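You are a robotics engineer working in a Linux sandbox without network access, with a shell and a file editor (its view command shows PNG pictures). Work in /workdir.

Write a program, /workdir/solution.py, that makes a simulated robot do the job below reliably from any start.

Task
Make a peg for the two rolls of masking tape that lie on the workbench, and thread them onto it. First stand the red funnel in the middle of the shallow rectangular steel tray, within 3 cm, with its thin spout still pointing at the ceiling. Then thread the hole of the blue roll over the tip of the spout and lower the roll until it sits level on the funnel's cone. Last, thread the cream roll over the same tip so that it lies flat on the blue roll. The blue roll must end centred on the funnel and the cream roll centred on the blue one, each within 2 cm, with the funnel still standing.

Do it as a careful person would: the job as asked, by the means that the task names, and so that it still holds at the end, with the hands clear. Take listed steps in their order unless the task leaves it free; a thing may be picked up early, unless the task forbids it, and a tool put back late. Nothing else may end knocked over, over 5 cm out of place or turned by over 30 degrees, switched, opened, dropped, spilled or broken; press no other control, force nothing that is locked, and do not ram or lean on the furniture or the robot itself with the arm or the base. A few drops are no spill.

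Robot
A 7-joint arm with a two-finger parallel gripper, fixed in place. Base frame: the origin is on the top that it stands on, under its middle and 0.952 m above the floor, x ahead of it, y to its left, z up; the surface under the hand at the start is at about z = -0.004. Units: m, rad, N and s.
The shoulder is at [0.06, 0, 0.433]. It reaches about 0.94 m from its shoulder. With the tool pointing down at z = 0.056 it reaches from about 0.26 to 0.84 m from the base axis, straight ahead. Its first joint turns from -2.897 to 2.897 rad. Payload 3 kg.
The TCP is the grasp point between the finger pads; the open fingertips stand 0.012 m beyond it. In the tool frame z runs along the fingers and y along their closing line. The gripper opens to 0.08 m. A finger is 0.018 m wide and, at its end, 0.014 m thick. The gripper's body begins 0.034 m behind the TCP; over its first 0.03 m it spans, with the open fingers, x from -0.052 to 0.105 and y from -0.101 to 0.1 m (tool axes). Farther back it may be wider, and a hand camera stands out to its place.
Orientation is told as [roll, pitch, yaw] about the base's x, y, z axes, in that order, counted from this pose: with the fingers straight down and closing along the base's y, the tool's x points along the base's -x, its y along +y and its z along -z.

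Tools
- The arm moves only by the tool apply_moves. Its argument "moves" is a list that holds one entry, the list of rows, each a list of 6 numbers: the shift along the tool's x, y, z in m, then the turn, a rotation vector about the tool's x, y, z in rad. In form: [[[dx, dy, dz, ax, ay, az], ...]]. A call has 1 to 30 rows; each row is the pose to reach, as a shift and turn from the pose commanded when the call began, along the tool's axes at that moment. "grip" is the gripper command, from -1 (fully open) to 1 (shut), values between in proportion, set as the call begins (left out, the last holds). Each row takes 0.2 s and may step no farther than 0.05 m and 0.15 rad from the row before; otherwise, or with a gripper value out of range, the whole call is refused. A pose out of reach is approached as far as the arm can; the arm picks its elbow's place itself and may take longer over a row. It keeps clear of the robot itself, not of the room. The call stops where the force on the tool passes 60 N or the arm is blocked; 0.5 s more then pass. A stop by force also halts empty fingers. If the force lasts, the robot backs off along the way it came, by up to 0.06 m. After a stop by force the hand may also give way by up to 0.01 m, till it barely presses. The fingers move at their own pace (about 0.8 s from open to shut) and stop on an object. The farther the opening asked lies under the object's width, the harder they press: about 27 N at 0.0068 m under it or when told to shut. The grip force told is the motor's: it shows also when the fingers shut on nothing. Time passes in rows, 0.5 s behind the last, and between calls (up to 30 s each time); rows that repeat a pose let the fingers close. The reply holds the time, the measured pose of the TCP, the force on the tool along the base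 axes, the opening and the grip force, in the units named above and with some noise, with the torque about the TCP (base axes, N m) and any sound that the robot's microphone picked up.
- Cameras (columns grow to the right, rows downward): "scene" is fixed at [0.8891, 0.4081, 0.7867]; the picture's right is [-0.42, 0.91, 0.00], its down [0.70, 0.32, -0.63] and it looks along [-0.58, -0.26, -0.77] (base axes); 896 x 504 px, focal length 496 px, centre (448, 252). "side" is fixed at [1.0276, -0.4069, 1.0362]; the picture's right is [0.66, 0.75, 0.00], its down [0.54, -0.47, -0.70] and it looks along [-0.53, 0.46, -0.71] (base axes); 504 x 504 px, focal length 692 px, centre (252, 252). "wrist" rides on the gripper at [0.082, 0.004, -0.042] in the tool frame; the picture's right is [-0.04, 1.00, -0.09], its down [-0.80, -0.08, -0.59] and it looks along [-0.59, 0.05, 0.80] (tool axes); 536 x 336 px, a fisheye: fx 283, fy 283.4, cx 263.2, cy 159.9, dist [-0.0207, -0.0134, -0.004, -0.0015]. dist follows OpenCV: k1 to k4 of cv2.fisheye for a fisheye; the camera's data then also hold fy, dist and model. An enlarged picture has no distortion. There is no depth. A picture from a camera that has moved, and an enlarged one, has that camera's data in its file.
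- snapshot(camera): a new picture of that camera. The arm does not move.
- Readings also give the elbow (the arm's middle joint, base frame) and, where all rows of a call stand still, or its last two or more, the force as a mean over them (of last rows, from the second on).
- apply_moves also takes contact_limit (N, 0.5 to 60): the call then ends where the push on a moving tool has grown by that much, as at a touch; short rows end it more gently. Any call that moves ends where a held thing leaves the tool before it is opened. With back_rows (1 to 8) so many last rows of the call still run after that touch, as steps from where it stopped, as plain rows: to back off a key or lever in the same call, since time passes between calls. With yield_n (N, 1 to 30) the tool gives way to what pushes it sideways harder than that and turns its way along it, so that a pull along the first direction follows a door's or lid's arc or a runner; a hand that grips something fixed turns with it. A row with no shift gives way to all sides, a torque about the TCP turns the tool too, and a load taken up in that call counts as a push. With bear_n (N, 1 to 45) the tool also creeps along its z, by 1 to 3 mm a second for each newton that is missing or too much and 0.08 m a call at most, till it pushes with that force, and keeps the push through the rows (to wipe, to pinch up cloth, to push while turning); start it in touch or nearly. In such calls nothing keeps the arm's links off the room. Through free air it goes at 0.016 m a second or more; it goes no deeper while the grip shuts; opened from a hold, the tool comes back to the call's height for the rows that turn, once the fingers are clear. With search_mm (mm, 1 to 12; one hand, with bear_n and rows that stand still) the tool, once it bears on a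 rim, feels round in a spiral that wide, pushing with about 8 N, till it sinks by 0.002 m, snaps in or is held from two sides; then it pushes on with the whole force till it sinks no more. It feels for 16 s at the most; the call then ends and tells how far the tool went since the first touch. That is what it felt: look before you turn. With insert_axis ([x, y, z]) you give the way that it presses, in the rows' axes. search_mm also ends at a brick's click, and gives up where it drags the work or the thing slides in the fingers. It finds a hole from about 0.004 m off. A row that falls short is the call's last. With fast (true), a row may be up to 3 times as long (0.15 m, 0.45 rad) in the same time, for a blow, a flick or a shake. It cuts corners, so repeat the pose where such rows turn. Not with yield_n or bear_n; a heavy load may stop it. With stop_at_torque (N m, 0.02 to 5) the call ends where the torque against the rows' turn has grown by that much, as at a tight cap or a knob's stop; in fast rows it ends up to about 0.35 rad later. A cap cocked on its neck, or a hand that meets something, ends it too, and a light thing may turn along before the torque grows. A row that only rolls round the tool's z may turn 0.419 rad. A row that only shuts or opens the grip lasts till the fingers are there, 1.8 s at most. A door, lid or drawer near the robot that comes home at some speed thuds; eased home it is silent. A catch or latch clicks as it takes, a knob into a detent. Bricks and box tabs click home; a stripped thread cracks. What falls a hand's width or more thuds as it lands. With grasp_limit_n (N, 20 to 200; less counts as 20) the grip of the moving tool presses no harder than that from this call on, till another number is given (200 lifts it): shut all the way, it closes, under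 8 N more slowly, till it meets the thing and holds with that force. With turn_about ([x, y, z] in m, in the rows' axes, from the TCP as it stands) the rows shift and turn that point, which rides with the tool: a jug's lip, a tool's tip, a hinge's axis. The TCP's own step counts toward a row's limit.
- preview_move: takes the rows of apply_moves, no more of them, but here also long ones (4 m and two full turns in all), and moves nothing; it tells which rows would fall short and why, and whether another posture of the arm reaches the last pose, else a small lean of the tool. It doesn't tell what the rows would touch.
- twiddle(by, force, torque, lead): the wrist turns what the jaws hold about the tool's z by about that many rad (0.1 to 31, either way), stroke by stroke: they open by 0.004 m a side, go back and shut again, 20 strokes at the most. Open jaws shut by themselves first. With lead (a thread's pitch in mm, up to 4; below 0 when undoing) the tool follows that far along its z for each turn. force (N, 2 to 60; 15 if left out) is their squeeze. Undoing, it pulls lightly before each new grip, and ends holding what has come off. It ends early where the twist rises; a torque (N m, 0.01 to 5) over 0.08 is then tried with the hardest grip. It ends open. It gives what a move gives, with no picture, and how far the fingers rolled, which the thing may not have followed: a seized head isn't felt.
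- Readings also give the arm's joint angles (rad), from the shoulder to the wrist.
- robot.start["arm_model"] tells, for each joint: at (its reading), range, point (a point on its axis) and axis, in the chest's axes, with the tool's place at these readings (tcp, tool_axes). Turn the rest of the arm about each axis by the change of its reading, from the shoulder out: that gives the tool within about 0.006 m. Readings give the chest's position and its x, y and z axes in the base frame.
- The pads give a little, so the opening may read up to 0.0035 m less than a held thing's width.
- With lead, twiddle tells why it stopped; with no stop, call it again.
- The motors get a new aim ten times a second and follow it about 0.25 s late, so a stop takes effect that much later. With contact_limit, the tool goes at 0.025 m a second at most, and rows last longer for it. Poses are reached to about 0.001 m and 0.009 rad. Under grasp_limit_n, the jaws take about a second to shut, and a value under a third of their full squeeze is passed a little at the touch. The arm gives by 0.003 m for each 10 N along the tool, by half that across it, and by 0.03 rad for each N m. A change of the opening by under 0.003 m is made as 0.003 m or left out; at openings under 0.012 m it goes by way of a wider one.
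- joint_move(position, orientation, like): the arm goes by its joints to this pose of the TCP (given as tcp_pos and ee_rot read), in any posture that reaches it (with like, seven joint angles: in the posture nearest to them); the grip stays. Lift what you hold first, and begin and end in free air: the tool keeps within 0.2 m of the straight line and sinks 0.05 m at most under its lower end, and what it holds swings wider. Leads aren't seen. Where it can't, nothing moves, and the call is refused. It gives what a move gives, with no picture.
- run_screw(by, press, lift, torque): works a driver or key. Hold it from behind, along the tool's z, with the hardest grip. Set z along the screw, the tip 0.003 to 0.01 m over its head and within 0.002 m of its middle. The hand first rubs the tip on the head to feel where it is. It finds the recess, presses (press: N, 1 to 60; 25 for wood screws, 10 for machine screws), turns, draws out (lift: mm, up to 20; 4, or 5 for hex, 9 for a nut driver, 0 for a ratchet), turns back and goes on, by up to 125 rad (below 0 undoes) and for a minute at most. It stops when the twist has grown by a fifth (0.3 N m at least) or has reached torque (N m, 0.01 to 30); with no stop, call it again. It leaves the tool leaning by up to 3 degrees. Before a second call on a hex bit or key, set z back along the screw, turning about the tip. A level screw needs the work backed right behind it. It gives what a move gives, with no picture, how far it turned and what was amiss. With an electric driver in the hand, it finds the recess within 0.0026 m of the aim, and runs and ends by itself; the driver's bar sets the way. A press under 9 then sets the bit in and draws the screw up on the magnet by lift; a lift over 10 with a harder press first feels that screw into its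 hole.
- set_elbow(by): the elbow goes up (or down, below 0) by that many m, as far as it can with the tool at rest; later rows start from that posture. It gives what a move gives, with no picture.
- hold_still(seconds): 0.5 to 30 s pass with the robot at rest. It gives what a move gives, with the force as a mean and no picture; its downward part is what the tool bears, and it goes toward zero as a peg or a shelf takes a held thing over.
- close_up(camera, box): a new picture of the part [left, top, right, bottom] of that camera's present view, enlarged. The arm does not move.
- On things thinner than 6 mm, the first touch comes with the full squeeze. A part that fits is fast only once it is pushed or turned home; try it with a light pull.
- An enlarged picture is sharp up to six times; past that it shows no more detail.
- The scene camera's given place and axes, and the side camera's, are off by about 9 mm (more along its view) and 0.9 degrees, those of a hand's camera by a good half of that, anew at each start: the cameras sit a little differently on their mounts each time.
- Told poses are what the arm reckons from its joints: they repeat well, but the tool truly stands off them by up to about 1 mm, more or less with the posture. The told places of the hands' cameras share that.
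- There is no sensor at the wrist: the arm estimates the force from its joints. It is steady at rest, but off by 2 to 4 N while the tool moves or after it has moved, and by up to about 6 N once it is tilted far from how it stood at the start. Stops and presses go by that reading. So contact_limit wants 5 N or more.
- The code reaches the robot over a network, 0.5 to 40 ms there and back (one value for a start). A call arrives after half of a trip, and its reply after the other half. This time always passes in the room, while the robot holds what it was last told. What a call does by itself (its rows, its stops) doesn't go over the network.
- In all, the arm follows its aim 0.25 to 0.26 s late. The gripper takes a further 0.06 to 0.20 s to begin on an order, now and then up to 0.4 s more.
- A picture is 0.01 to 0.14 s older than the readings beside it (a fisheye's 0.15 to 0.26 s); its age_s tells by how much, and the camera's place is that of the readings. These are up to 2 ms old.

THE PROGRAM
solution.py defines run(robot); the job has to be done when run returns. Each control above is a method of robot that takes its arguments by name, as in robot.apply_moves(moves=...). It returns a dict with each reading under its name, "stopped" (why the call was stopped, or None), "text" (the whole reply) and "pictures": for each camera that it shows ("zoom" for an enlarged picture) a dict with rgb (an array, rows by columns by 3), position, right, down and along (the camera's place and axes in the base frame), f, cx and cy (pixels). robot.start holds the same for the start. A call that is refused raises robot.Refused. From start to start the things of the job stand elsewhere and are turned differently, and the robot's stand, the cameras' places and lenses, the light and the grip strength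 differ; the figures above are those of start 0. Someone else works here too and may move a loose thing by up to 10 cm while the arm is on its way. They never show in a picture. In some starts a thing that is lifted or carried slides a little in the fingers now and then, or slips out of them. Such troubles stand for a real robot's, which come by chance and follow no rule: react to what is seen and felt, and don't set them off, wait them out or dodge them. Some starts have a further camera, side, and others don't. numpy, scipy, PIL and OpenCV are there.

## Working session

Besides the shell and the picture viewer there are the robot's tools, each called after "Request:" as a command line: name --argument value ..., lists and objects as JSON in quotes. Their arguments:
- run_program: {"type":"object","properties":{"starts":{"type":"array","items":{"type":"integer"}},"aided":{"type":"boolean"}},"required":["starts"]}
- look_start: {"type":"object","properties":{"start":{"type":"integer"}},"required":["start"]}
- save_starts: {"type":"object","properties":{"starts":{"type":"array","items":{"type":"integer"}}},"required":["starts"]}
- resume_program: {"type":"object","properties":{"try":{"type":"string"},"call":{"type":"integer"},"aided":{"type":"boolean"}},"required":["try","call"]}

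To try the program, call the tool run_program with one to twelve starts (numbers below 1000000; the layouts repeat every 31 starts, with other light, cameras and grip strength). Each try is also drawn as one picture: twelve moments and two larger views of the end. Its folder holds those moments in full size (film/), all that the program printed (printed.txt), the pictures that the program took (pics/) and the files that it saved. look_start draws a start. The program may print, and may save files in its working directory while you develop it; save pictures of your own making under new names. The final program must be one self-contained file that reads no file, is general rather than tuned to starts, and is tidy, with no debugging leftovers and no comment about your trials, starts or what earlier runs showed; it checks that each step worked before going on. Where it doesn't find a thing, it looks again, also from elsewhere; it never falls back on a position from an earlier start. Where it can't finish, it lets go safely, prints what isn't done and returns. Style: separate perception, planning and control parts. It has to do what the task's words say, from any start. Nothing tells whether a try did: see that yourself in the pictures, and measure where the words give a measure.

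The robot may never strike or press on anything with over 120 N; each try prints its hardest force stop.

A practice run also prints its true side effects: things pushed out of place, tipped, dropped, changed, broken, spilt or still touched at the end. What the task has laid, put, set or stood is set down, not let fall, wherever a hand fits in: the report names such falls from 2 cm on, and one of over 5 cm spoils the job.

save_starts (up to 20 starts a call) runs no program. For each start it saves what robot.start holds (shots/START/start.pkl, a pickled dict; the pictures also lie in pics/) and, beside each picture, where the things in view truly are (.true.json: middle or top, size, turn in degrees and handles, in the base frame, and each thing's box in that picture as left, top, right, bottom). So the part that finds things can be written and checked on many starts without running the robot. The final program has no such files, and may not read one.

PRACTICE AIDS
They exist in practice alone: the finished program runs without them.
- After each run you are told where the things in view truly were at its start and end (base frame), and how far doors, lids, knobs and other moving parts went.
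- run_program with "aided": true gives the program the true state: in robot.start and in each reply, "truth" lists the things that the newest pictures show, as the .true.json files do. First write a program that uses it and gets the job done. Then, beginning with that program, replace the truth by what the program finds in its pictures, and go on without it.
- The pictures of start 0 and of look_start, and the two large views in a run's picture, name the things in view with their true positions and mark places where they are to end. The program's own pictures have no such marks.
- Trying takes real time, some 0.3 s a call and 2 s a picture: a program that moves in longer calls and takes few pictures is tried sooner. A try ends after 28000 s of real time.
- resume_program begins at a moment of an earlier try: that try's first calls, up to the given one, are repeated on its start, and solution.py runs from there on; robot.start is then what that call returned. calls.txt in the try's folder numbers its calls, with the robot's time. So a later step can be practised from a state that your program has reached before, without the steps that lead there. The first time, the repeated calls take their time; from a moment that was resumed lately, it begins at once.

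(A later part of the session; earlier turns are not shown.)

View /workdir/pics/m0.png

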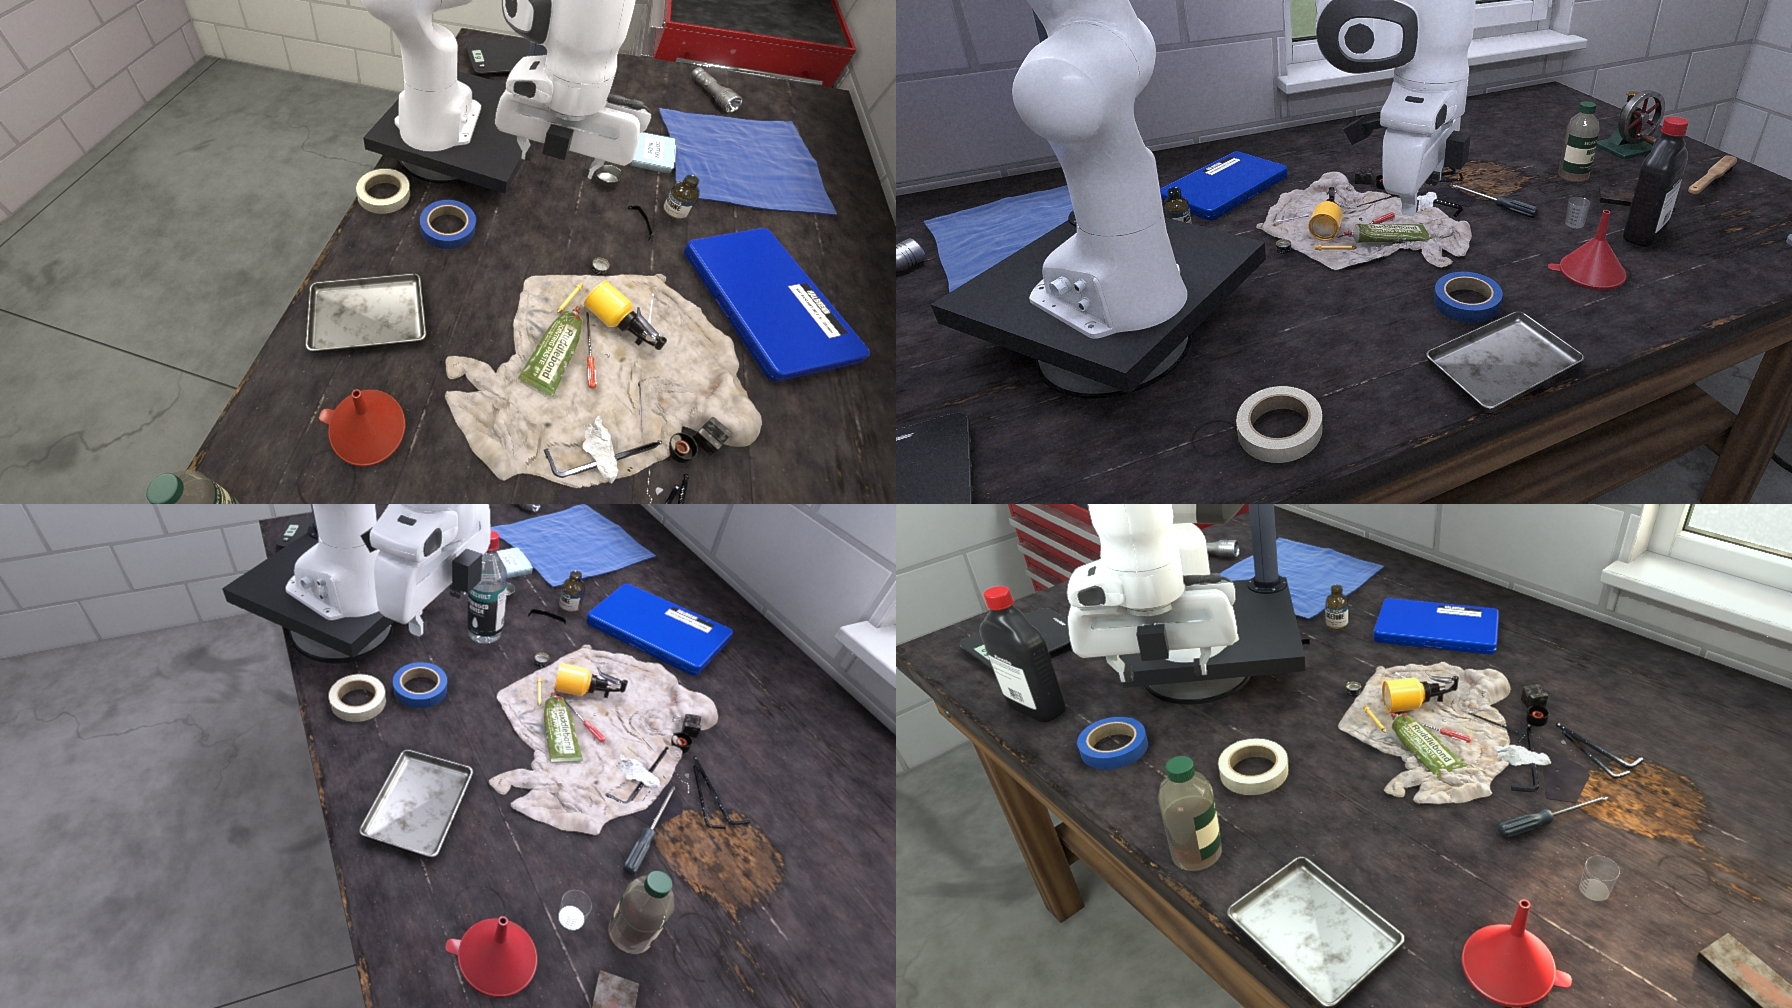

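View /workdir/pics/m1.png

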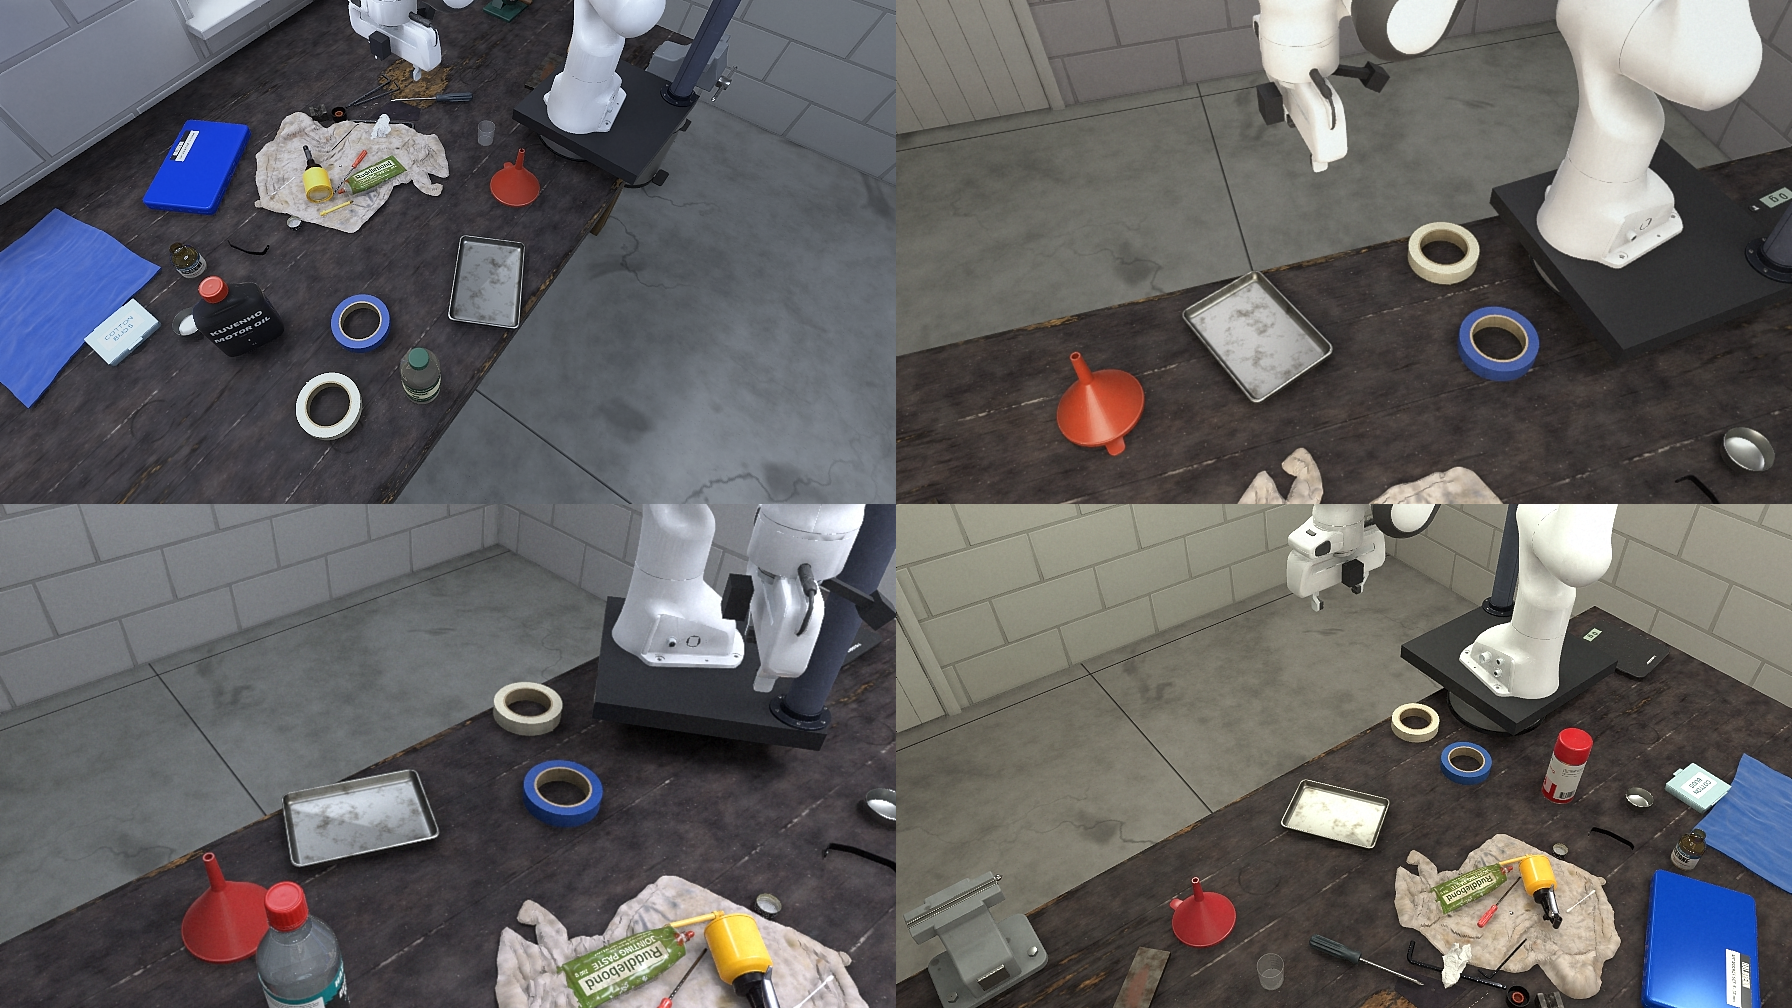

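View /workdir/pics/m2.png

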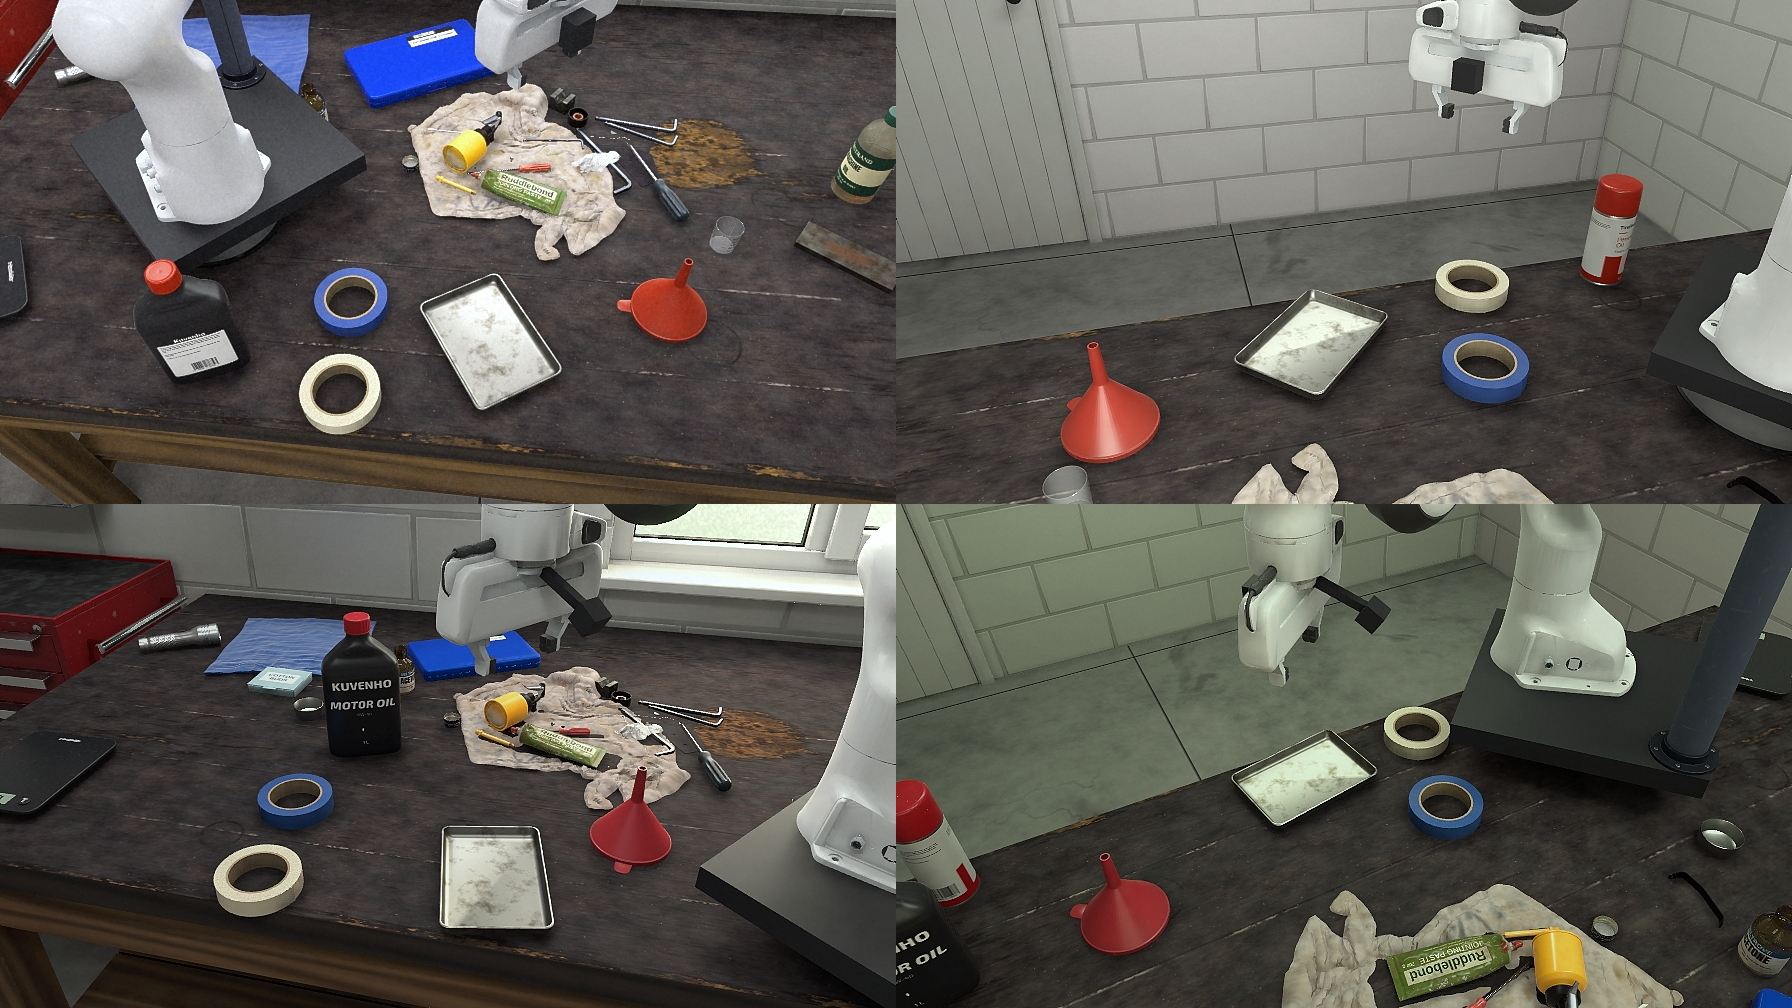

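View /workdir/pics/m3.png

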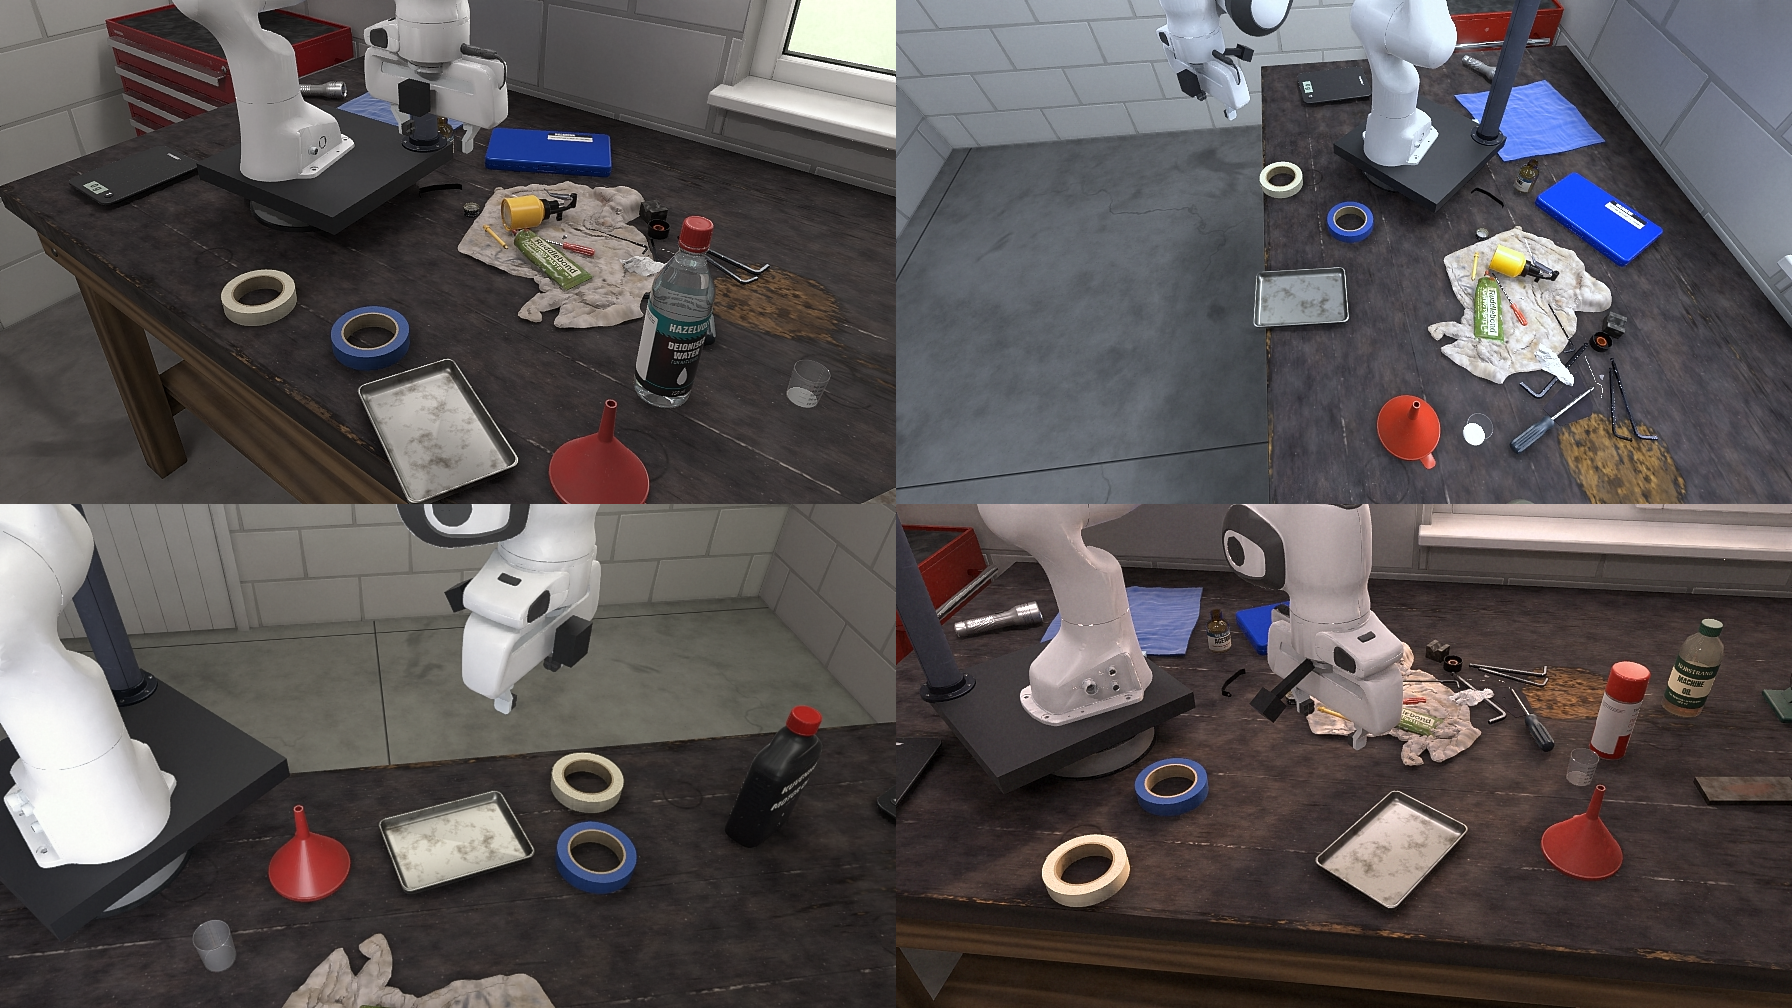

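View /workdir/pics/m4.png

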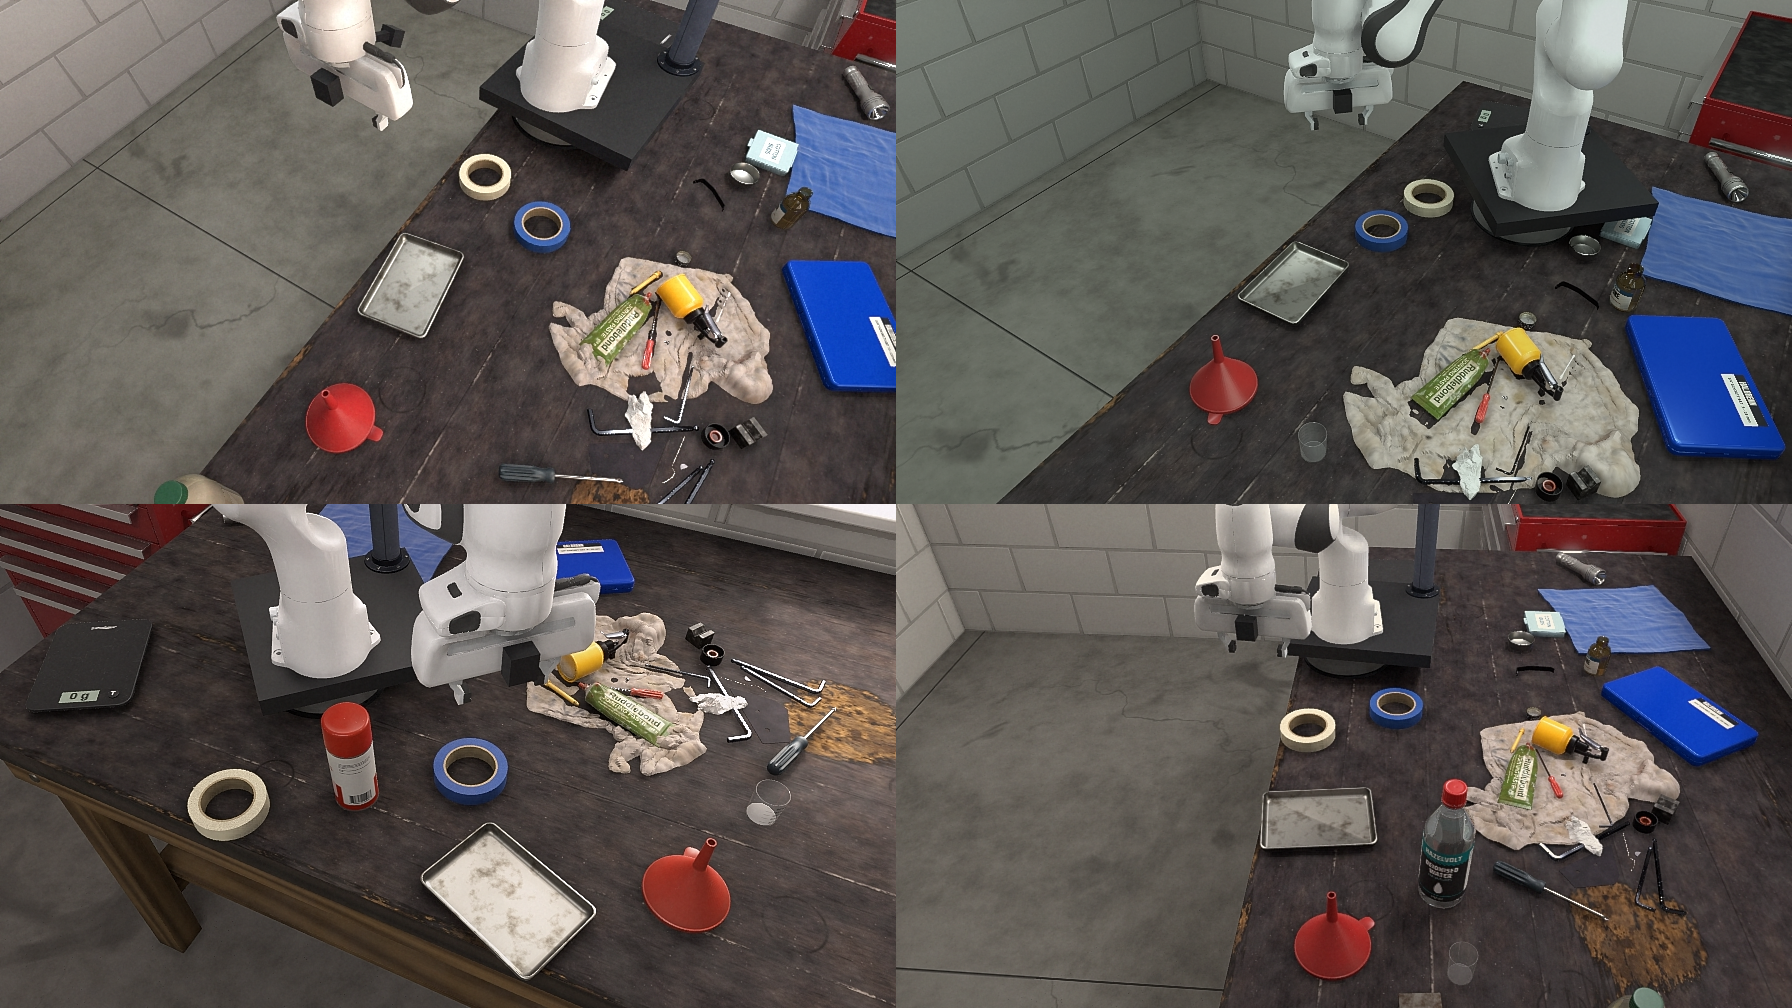

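```bash
mkdir -p /workdir/dev && cd /workdir && cat > dev/base.py <<'EOF'
import numpy as np, cv2, pickle, time
from scipy.spatial.transform import Rotation as Rot
R0=np.diag([-1.,1.,-1.])
def rot_of(r): return Rot.from_euler('xyz',r['ee_rot']).as_matrix()@R0
def rpy(R): return Rot.from_matrix(R@R0.T).as_euler('xyz').tolist()
def unit(v): v=np.asarray(v,float); return v/np.linalg.norm(v)
def tool_R(head,tilt):
    # head: horizontal direction of the tool's +x (camera side); tilt>0: fingers point toward head
    h=np.array([np.cos(head),np.sin(head),0]); up=np.array([0,0,1.])
    x=h*np.cos(tilt)+up*np.sin(tilt); z=h*np.sin(tilt)-up*np.cos(tilt)
    return np.column_stack([x,np.cross(z,x),z])
class Arm:
    def __init__(s,robot):
        s.r=robot; s.last=robot.start; s.sync()
    def sync(s):
        s.p=np.array(s.last['tcp_pos']); s.R=rot_of(s.last)
    def go(s,p,R=None,step=0.04,astep=0.12,hold=0,**kw):
        R=s.R if R is None else R; p=np.asarray(p,float)
        d=s.R.T@(p-s.p); a=Rot.from_matrix(s.R.T@R).as_rotvec()
        n=int(max(1,np.ceil(np.linalg.norm(d)/step),np.ceil(np.linalg.norm(a)/astep)))
        if n+hold>30:
            s.go(s.p+(p-s.p)/2,s.R@Rot.from_rotvec(a/2).as_matrix(),step,astep,**kw)
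            return s.go(p,R,step,astep,hold,**kw)
        rows=[(np.r_[d,a]*min(k,n)/n).tolist() for k in range(1,n+1+hold)]
        s.last=s.r.apply_moves(moves=[rows],**kw)
        s.p=p; s.R=R
        if s.last['stopped']: print('STOP',s.last['stopped']); s.sync()
        return s.last
    def jm(s,p,R,like=None):
        kw={} if like is None else {'like':list(like)}
        s.last=s.r.joint_move(position=list(map(float,p)),orientation=rpy(R),**kw); s.p=np.array(p,float); s.R=R
        return s.last
def proj(c,P):
    d=np.asarray(P,float)-c['position']; x=d@c['right'];y=d@c['down'];z=d@c['along']
    return np.stack([c['cx']+c['f']*x/z,c['cy']+c['f']*y/z],-1)
def zoom(robot,cam,P,half):
    c=robot.start['pictures'][cam]; u=proj(c,P); h=half*c['f']/np.linalg.norm(np.array(P)-c['position'])
    H,W=c['rgb'].shape[:2]
    return robot.close_up(camera=cam,box=[int(max(0,u[0]-h)),int(max(0,u[1]-h)),int(min(W,u[0]+h)),int(min(H,u[1]+h))])
EOF
cat dev/base.py > solution.py; cat >> solution.py <<'EOF'
def run(robot):
    A=Arm(robot); out={}
    T=robot.start['truth']; print(type(T)); 
    T=T['things'] if isinstance(T,dict) else T
    print([t['name'] for t in T])
    for i,t in enumerate(T[:4]):
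        t0=time.time()
        r=zoom(robot,'scene',t.get('centre',t.get('top')),0.12 if 'top' in t else 0.085); out[f'obj{i}']=r
        print(r['text'],time.time()-t0,{k:(v.shape if k=='rgb' else v) for k,v in r['pictures']['zoom'].items()})
    c=robot.start['pictures']['scene']
    p=np.array([0.45,-0.35,0.33])
    t0=time.time(); r=A.go(p); print(r['text'],list(r),list(r['pictures']),time.time()-t0)
    for name in ('y','x'):
        v=unit(p+[0,0,0.035]-c['position'])
        z=unit(np.array([0,0,-1.])-v*(-v[2]))
        if name=='y': R=np.column_stack([np.cross(-v,z),-v,z])
        else: R=np.column_stack([v,np.cross(z,v),z])
        d=A.R.T@(p-A.p); a=Rot.from_matrix(A.R.T@R).as_rotvec()
        r=robot.preview_move(moves=[[np.r_[d,a].tolist()]]); print('PREVIEW',{k:v for k,v in r.items() if k!='truth'})
        t0=time.time(); r=A.jm(p,R); print(r['text'],list(r['pictures']),time.time()-t0)
        out['pose'+name]=r
        out['hand'+name]=zoom(robot,'scene',p-0.05*z,0.13)
    r=robot.preview_move(moves=[[[0,0,0.1,0,0,0],[-1.0,0,0,0,0,0]]]); print('PREVIEW',{k:v for k,v in r.items() if k!='truth'})
    r=robot.snapshot(camera='wrist'); print(r['text'],list(r)); out['w']=r
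    r=robot.close_up(camera='wrist',box=[100,50,400,300]); out['wz']=r; print(r['text'],{k:(v.shape if k=='rgb' else v) for k,v in r['pictures']['zoom'].items()})
    pickle.dump(out,open('out.pkl','wb'))
EOF
```

```text
(no output)
```

Request:
run_program --starts '[9]' --aided true

```text
start 9: the program ran to its end; ended at 9 s after 14 calls; force stops 0; side effects: none; picture: runs/002_start9/film.png
truly, at the start (base frame, m): funnel middle [0.57, -0.671, 0.064], turned -88.0 degrees; drip tray top [0.286, -0.555, 0.002], turned -173.0 degrees; masking tape middle [0.193, -0.324, 0.011], turned 169.0 degrees; masking tape middle [0.018, -0.435, 0.011], turned 138.0 degrees; lid middle [-0.16, -0.279, 0.153], turned 177.0 degrees; penetrating oil can middle [-0.16, -0.279, 0.08], turned 177.0 degrees; steel drip tray middle [0.286, -0.555, 0.007], turned -173.0 degrees
truly, at the end (base frame, m): funnel middle [0.57, -0.671, 0.064], turned -88.0 degrees; drip tray top [0.286, -0.555, 0.002], turned -173.0 degrees; masking tape middle [0.193, -0.324, 0.011], turned 169.0 degrees; masking tape middle [0.018, -0.435, 0.011], turned 138.0 degrees; jointing paste tube middle [0.497, -0.244, 0.012], turned -57.0 degrees; red screwdriver middle [0.515, -0.186, 0.005], turned 130.0 degrees; yellow oil can middle [0.467, -0.117, 0.03], turned 68.0 degrees; yellow spout middle [0.409, -0.166, 0.004], turned -74.0 degrees; oil can trigger middle [0.532, -0.094, 0.053], turned to -0.0 degrees (shut 0.0, open 12.0); oily rag middle [0.533, -0.17, 0.0], its own corners [[0.338, -0.197, -0.001], [0.578, -0.408, -0.001], [0.708, -0.041, -0.001], [0.418, 0.025, -0.001]], 100% lying open; black pump head middle [0.499, -0.108, 0.025], turned 68.0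 degrees; cross-head screwdriver middle [0.727, -0.395, 0.01], turned 22.0 degrees; crumpled tissue middle [0.673, -0.26, 0.006], its own corners [[0.631, -0.264, 0.0], [0.665, -0.285, 0.0], [0.724, -0.271, -0.001], [0.653, -0.233, 0.0]], 91% lying open; pump rod middle [0.54, -0.092, 0.033], slid to -0.0 (shut 0.0, open 0.003); thickest hex key middle [0.675, -0.256, 0.002], turned 53.0 degrees; pump outlet middle [0.563, -0.082, 0.033], turned to -0.0 degrees (shut 0.0, open 4.0)
truly, parts that move: oil can trigger turns from 0 (shut) to 12 (open) degrees: -0 at the start, -0 to -0 on the way, -0 at the end; pump outlet turns from 0 (shut) to 4 (open) degrees: -0 at the start, -0 to -0 on the way, -0 at the end; pump rod slides from 0 (shut) to 3 (open) mm: -0 at the start, -0 to -0 on the way, -0 at the end
([ 0.4239,  0.3025, -0.8537]), 'along': array([-0.6949, -0.4959, -0.5208]), 'f': 3455.0, 'cx': -130.9, 'cy': 129.7, 'age_s': 0.045, 'rgb': (504, 896, 3)}
t: 3.3
tcp_pos: [0.4492, -0.35, 0.3295]
ee_rot: [0.0, 0.0, 0.0]
wrist_force: [0.8, 1.5, 0.5]
moment: [-0.31, 0.17, 0.12]
grip_width: 0.0801
grasp_force: 0.1
joint angles: [-1.061, 0.065, 0.33, 2.276, -0.03, 0.805, -0.712]
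elbow: [0.1311, -0.073, 0.7431]
joints allow a turn about the tool's z of: [2.793, -2.967]
chest position: [-0.0001, 0.0001, 0.433]
chest axes: [[1.0, 0.0, 0.0], [0.0, 1.0, 0.0], [0.0, 0.0, 1.0]] ['stopped', 'text', 't', 'tcp_pos', 'ee_rot', 'wrist_force', 'moment', 'grip_width', 'grasp_force', 'joint angles', 'elbow', "joints allow a turn about the tool's z of", 'chest position', 'chest axes', 'truth', 'pictures'] [] 2.550626754760742
PREVIEW {'stopped': None, 'text': 'every row is in reach', 'every row is in reach': '', 'pictures': {}}
t: 5.0
tcp_pos: [0.4494, -0.3501, 0.3304]
ee_rot: [0.464, 0.0, -0.979]
wrist_force: [0.7, 0.6, 0.1]
moment: [-0.15, 0.17, 0.02]
grip_width: 0.0801
grasp_force: 0.0
joint angles: [-1.101, 0.059, 0.265, 2.309, 0.634, 0.812, -0.311]
elbow: [0.1239, -0.0781, 0.744]
chest position: [-0.0001, 0.0001, 0.433]
chest axes: [[1.0, -0.0001, 0.0], [0.0001, 1.0, -0.0001], [0.0, 0.0001, 1.0]] [] 1.3523375988006592
PREVIEW {'stopped': None, 'text': 'every row is in reach', 'every row is in reach': '', 'pictures': {}}
t: 8.7
tcp_pos: [0.4498, -0.3503, 0.3301]
ee_rot: [0.0, -0.466, 0.595]
wrist_force: [0.2, 0.7, 0.4]
moment: [-0.12, 0.1, -0.04]
grip_width: 0.0801
grasp_force: 0.1
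joint angles: [-1.101, 0.061, 0.265, 2.307, 0.634, 0.815, -1.883]
elbow: [0.1239, -0.0781, 0.744]
chest position: [-0.0001, 0.0001, 0.433]
chest axes: [[1.0, 0.0, 0.0], [0.0, 1.0, 0.0], [0.0, 0.0, 1.0]] [] 2.5765485763549805
PREVIEW {'stopped': None, 'text': 'would fall short: row 2 (row 2: the arm is stretched; short by 0.441 m and 0.0 rad; no clear posture reaches the last pose from here)', 'would fall short': 'row 2 (row 2: the arm is stretched; short by 0.441 m and 0.0 rad; no clear posture reaches the last pose from here)', 'pictures': {}}
taken ['stopped', 'text', 'taken', 'truth', 'pictures']
1.41 times; it has an f, cx and cy of its own {'position': array([ 0.3714, -0.4074,  0.3327]), 'right': array([-0.6249,  0.7793, -0.0464]), 'down': array([0.3654, 0.3445, 0.8647]), 'along': array([ 0.6899,  0.5235, -0.5   ]), 'f': 367.2, 'cx': 299.7, 'cy': 267.0, 'age_s': 0.181, 'rgb': (536, 536, 3)}
```

```bash
cd /workdir && ls -R runs/002_start9 | head -50; head -c 1500 runs/002_start9/printed.txt; cat runs/002_start9/calls.txt | cut -c1-200; python3 -c "
import pickle,cv2,numpy as np
o=pickle.load(open('runs/002_start9/out.pkl','rb'))
g=lambda k:o[k]['pictures']['zoom']['rgb'][...,::-1]
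print([(k,g(k).shape) for k in o if 'zoom' in o[k]['pictures']])
cv2.imwrite('pics/a.png',np.vstack([np.hstack([g('obj0'),g('obj1')]),np.hstack([g('obj2'),g('obj3')])]))
cv2.imwrite('pics/b.png',np.hstack([g('handy'),g('handx')]))
"
```

```text
runs/002_start9:
calls.txt
film
film.png
out.pkl
pics
printed.txt
solution.py

runs/002_start9/film:
00_0s.png
01_0s.png
02_0s.png
03_5s.png
04_5s.png
05_5s.png
06_5s.png
07_5s.png
08_5s.png
09_9s.png
10_9s.png
11_9s.png

runs/002_start9/pics:
000_scene.json
000_scene.png
000_side.json
000_side.png
000_wrist.json
000_wrist.png
001_zoom.json
001_zoom.png
002_zoom.json
002_zoom.png
003_zoom.json
003_zoom.png
004_zoom.json
004_zoom.png
008_zoom.json
008_zoom.png
012_zoom.json
012_zoom.png
014_wrist.json
014_wrist.png
015_zoom.json
015_zoom.png
<class 'list'>
['funnel', 'drip tray', 'masking tape', 'masking tape', 'lid', 'penetrating oil can', 'steel drip tray']
4.00 times; it has an f, cx and cy of its own 0.8211276531219482 {'position': array([ 0.9166, -0.0329,  0.6486]), 'right': array([-0.5809,  0.814 ,  0.    ]), 'down': array([ 0.4239,  0.3025, -0.8537]), 'along': array([-0.6949, -0.4959, -0.5208]), 'f': 2769.5, 'cx': 1472.0, 'cy': -256.0, 'age_s': 0.028, 'rgb': (504, 896, 3)}
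3.17 times; it has an f, cx and cy of its own 0.6381456851959229 {'position': array([ 0.9166, -0.0329,  0.6486]), 'right': array([-0.5809,  0.814 ,  0.    ]), 'down': array([ 0.4239,  0.3025, -0.8537]), 'along': array([-0.6949, -0.4959, -0.5208]), 'f': 2194.7, 'cx': 573.2, 'cy': -15.8, 'age_s': 0.022, 'rgb': (504, 896, 3)}
4.31 times; it has an f, cx and cy of its own 0.6229965686798096 {'position': array([ 0.9166, -0.0329,  0.6486]), 'right': array([-0.5809,  0.814 ,  0.    ]), 'down': array([ 0.4239,  0.3025, -0.8537]), 'along': array([-0.6949, -0.4959, -0.5208]), 'f': 2982.5, 'cx': -109.8, 'cy': -202.5, 'age_s': 0.038, 'rgb': (504, 896, 3)}
4.99 times; it has an f, cx and cy of its own 0.5722639560699463 {'position': array([ 0.9166, -0.0329,  0.6486]), 'right': array([-0.5809,  0.814 ,  0.    ]), 'down': array([ 0.4239,  0.3025, -0.8537]), 'along': array([-0.6949, -0.4959, -0.5208]), 'f': 3455.0, 'cx': -130.9, 'cy': 129.7, 'age_s': 0.045, 'rgb': (504, 896, 3)}
t: 3.3
tcp_pos: [0.4492, -0.35, 0.3295]
ee_rot: [0.0, 0.0, 0.0]
wrist_force1 0.1 s close_up
2 0.1 s close_up
3 0.2 s close_up
4 0.2 s close_up
5 3.3 s apply_moves
6 3.3 s preview_move
7 5.0 s joint_move
8 5.0 s close_up
9 5.0 s preview_move
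10 8.7 s joint_move
11 8.7 s close_up
12 8.7 s preview_move
13 8.8 s snapshot
14 8.8 s close_up
[('obj0', (504, 896, 3)), ('obj1', (504, 896, 3)), ('obj2', (504, 896, 3)), ('obj3', (504, 896, 3)), ('handy', (504, 896, 3)), ('handx', (504, 896, 3)), ('wz', (536, 536, 3))]
```

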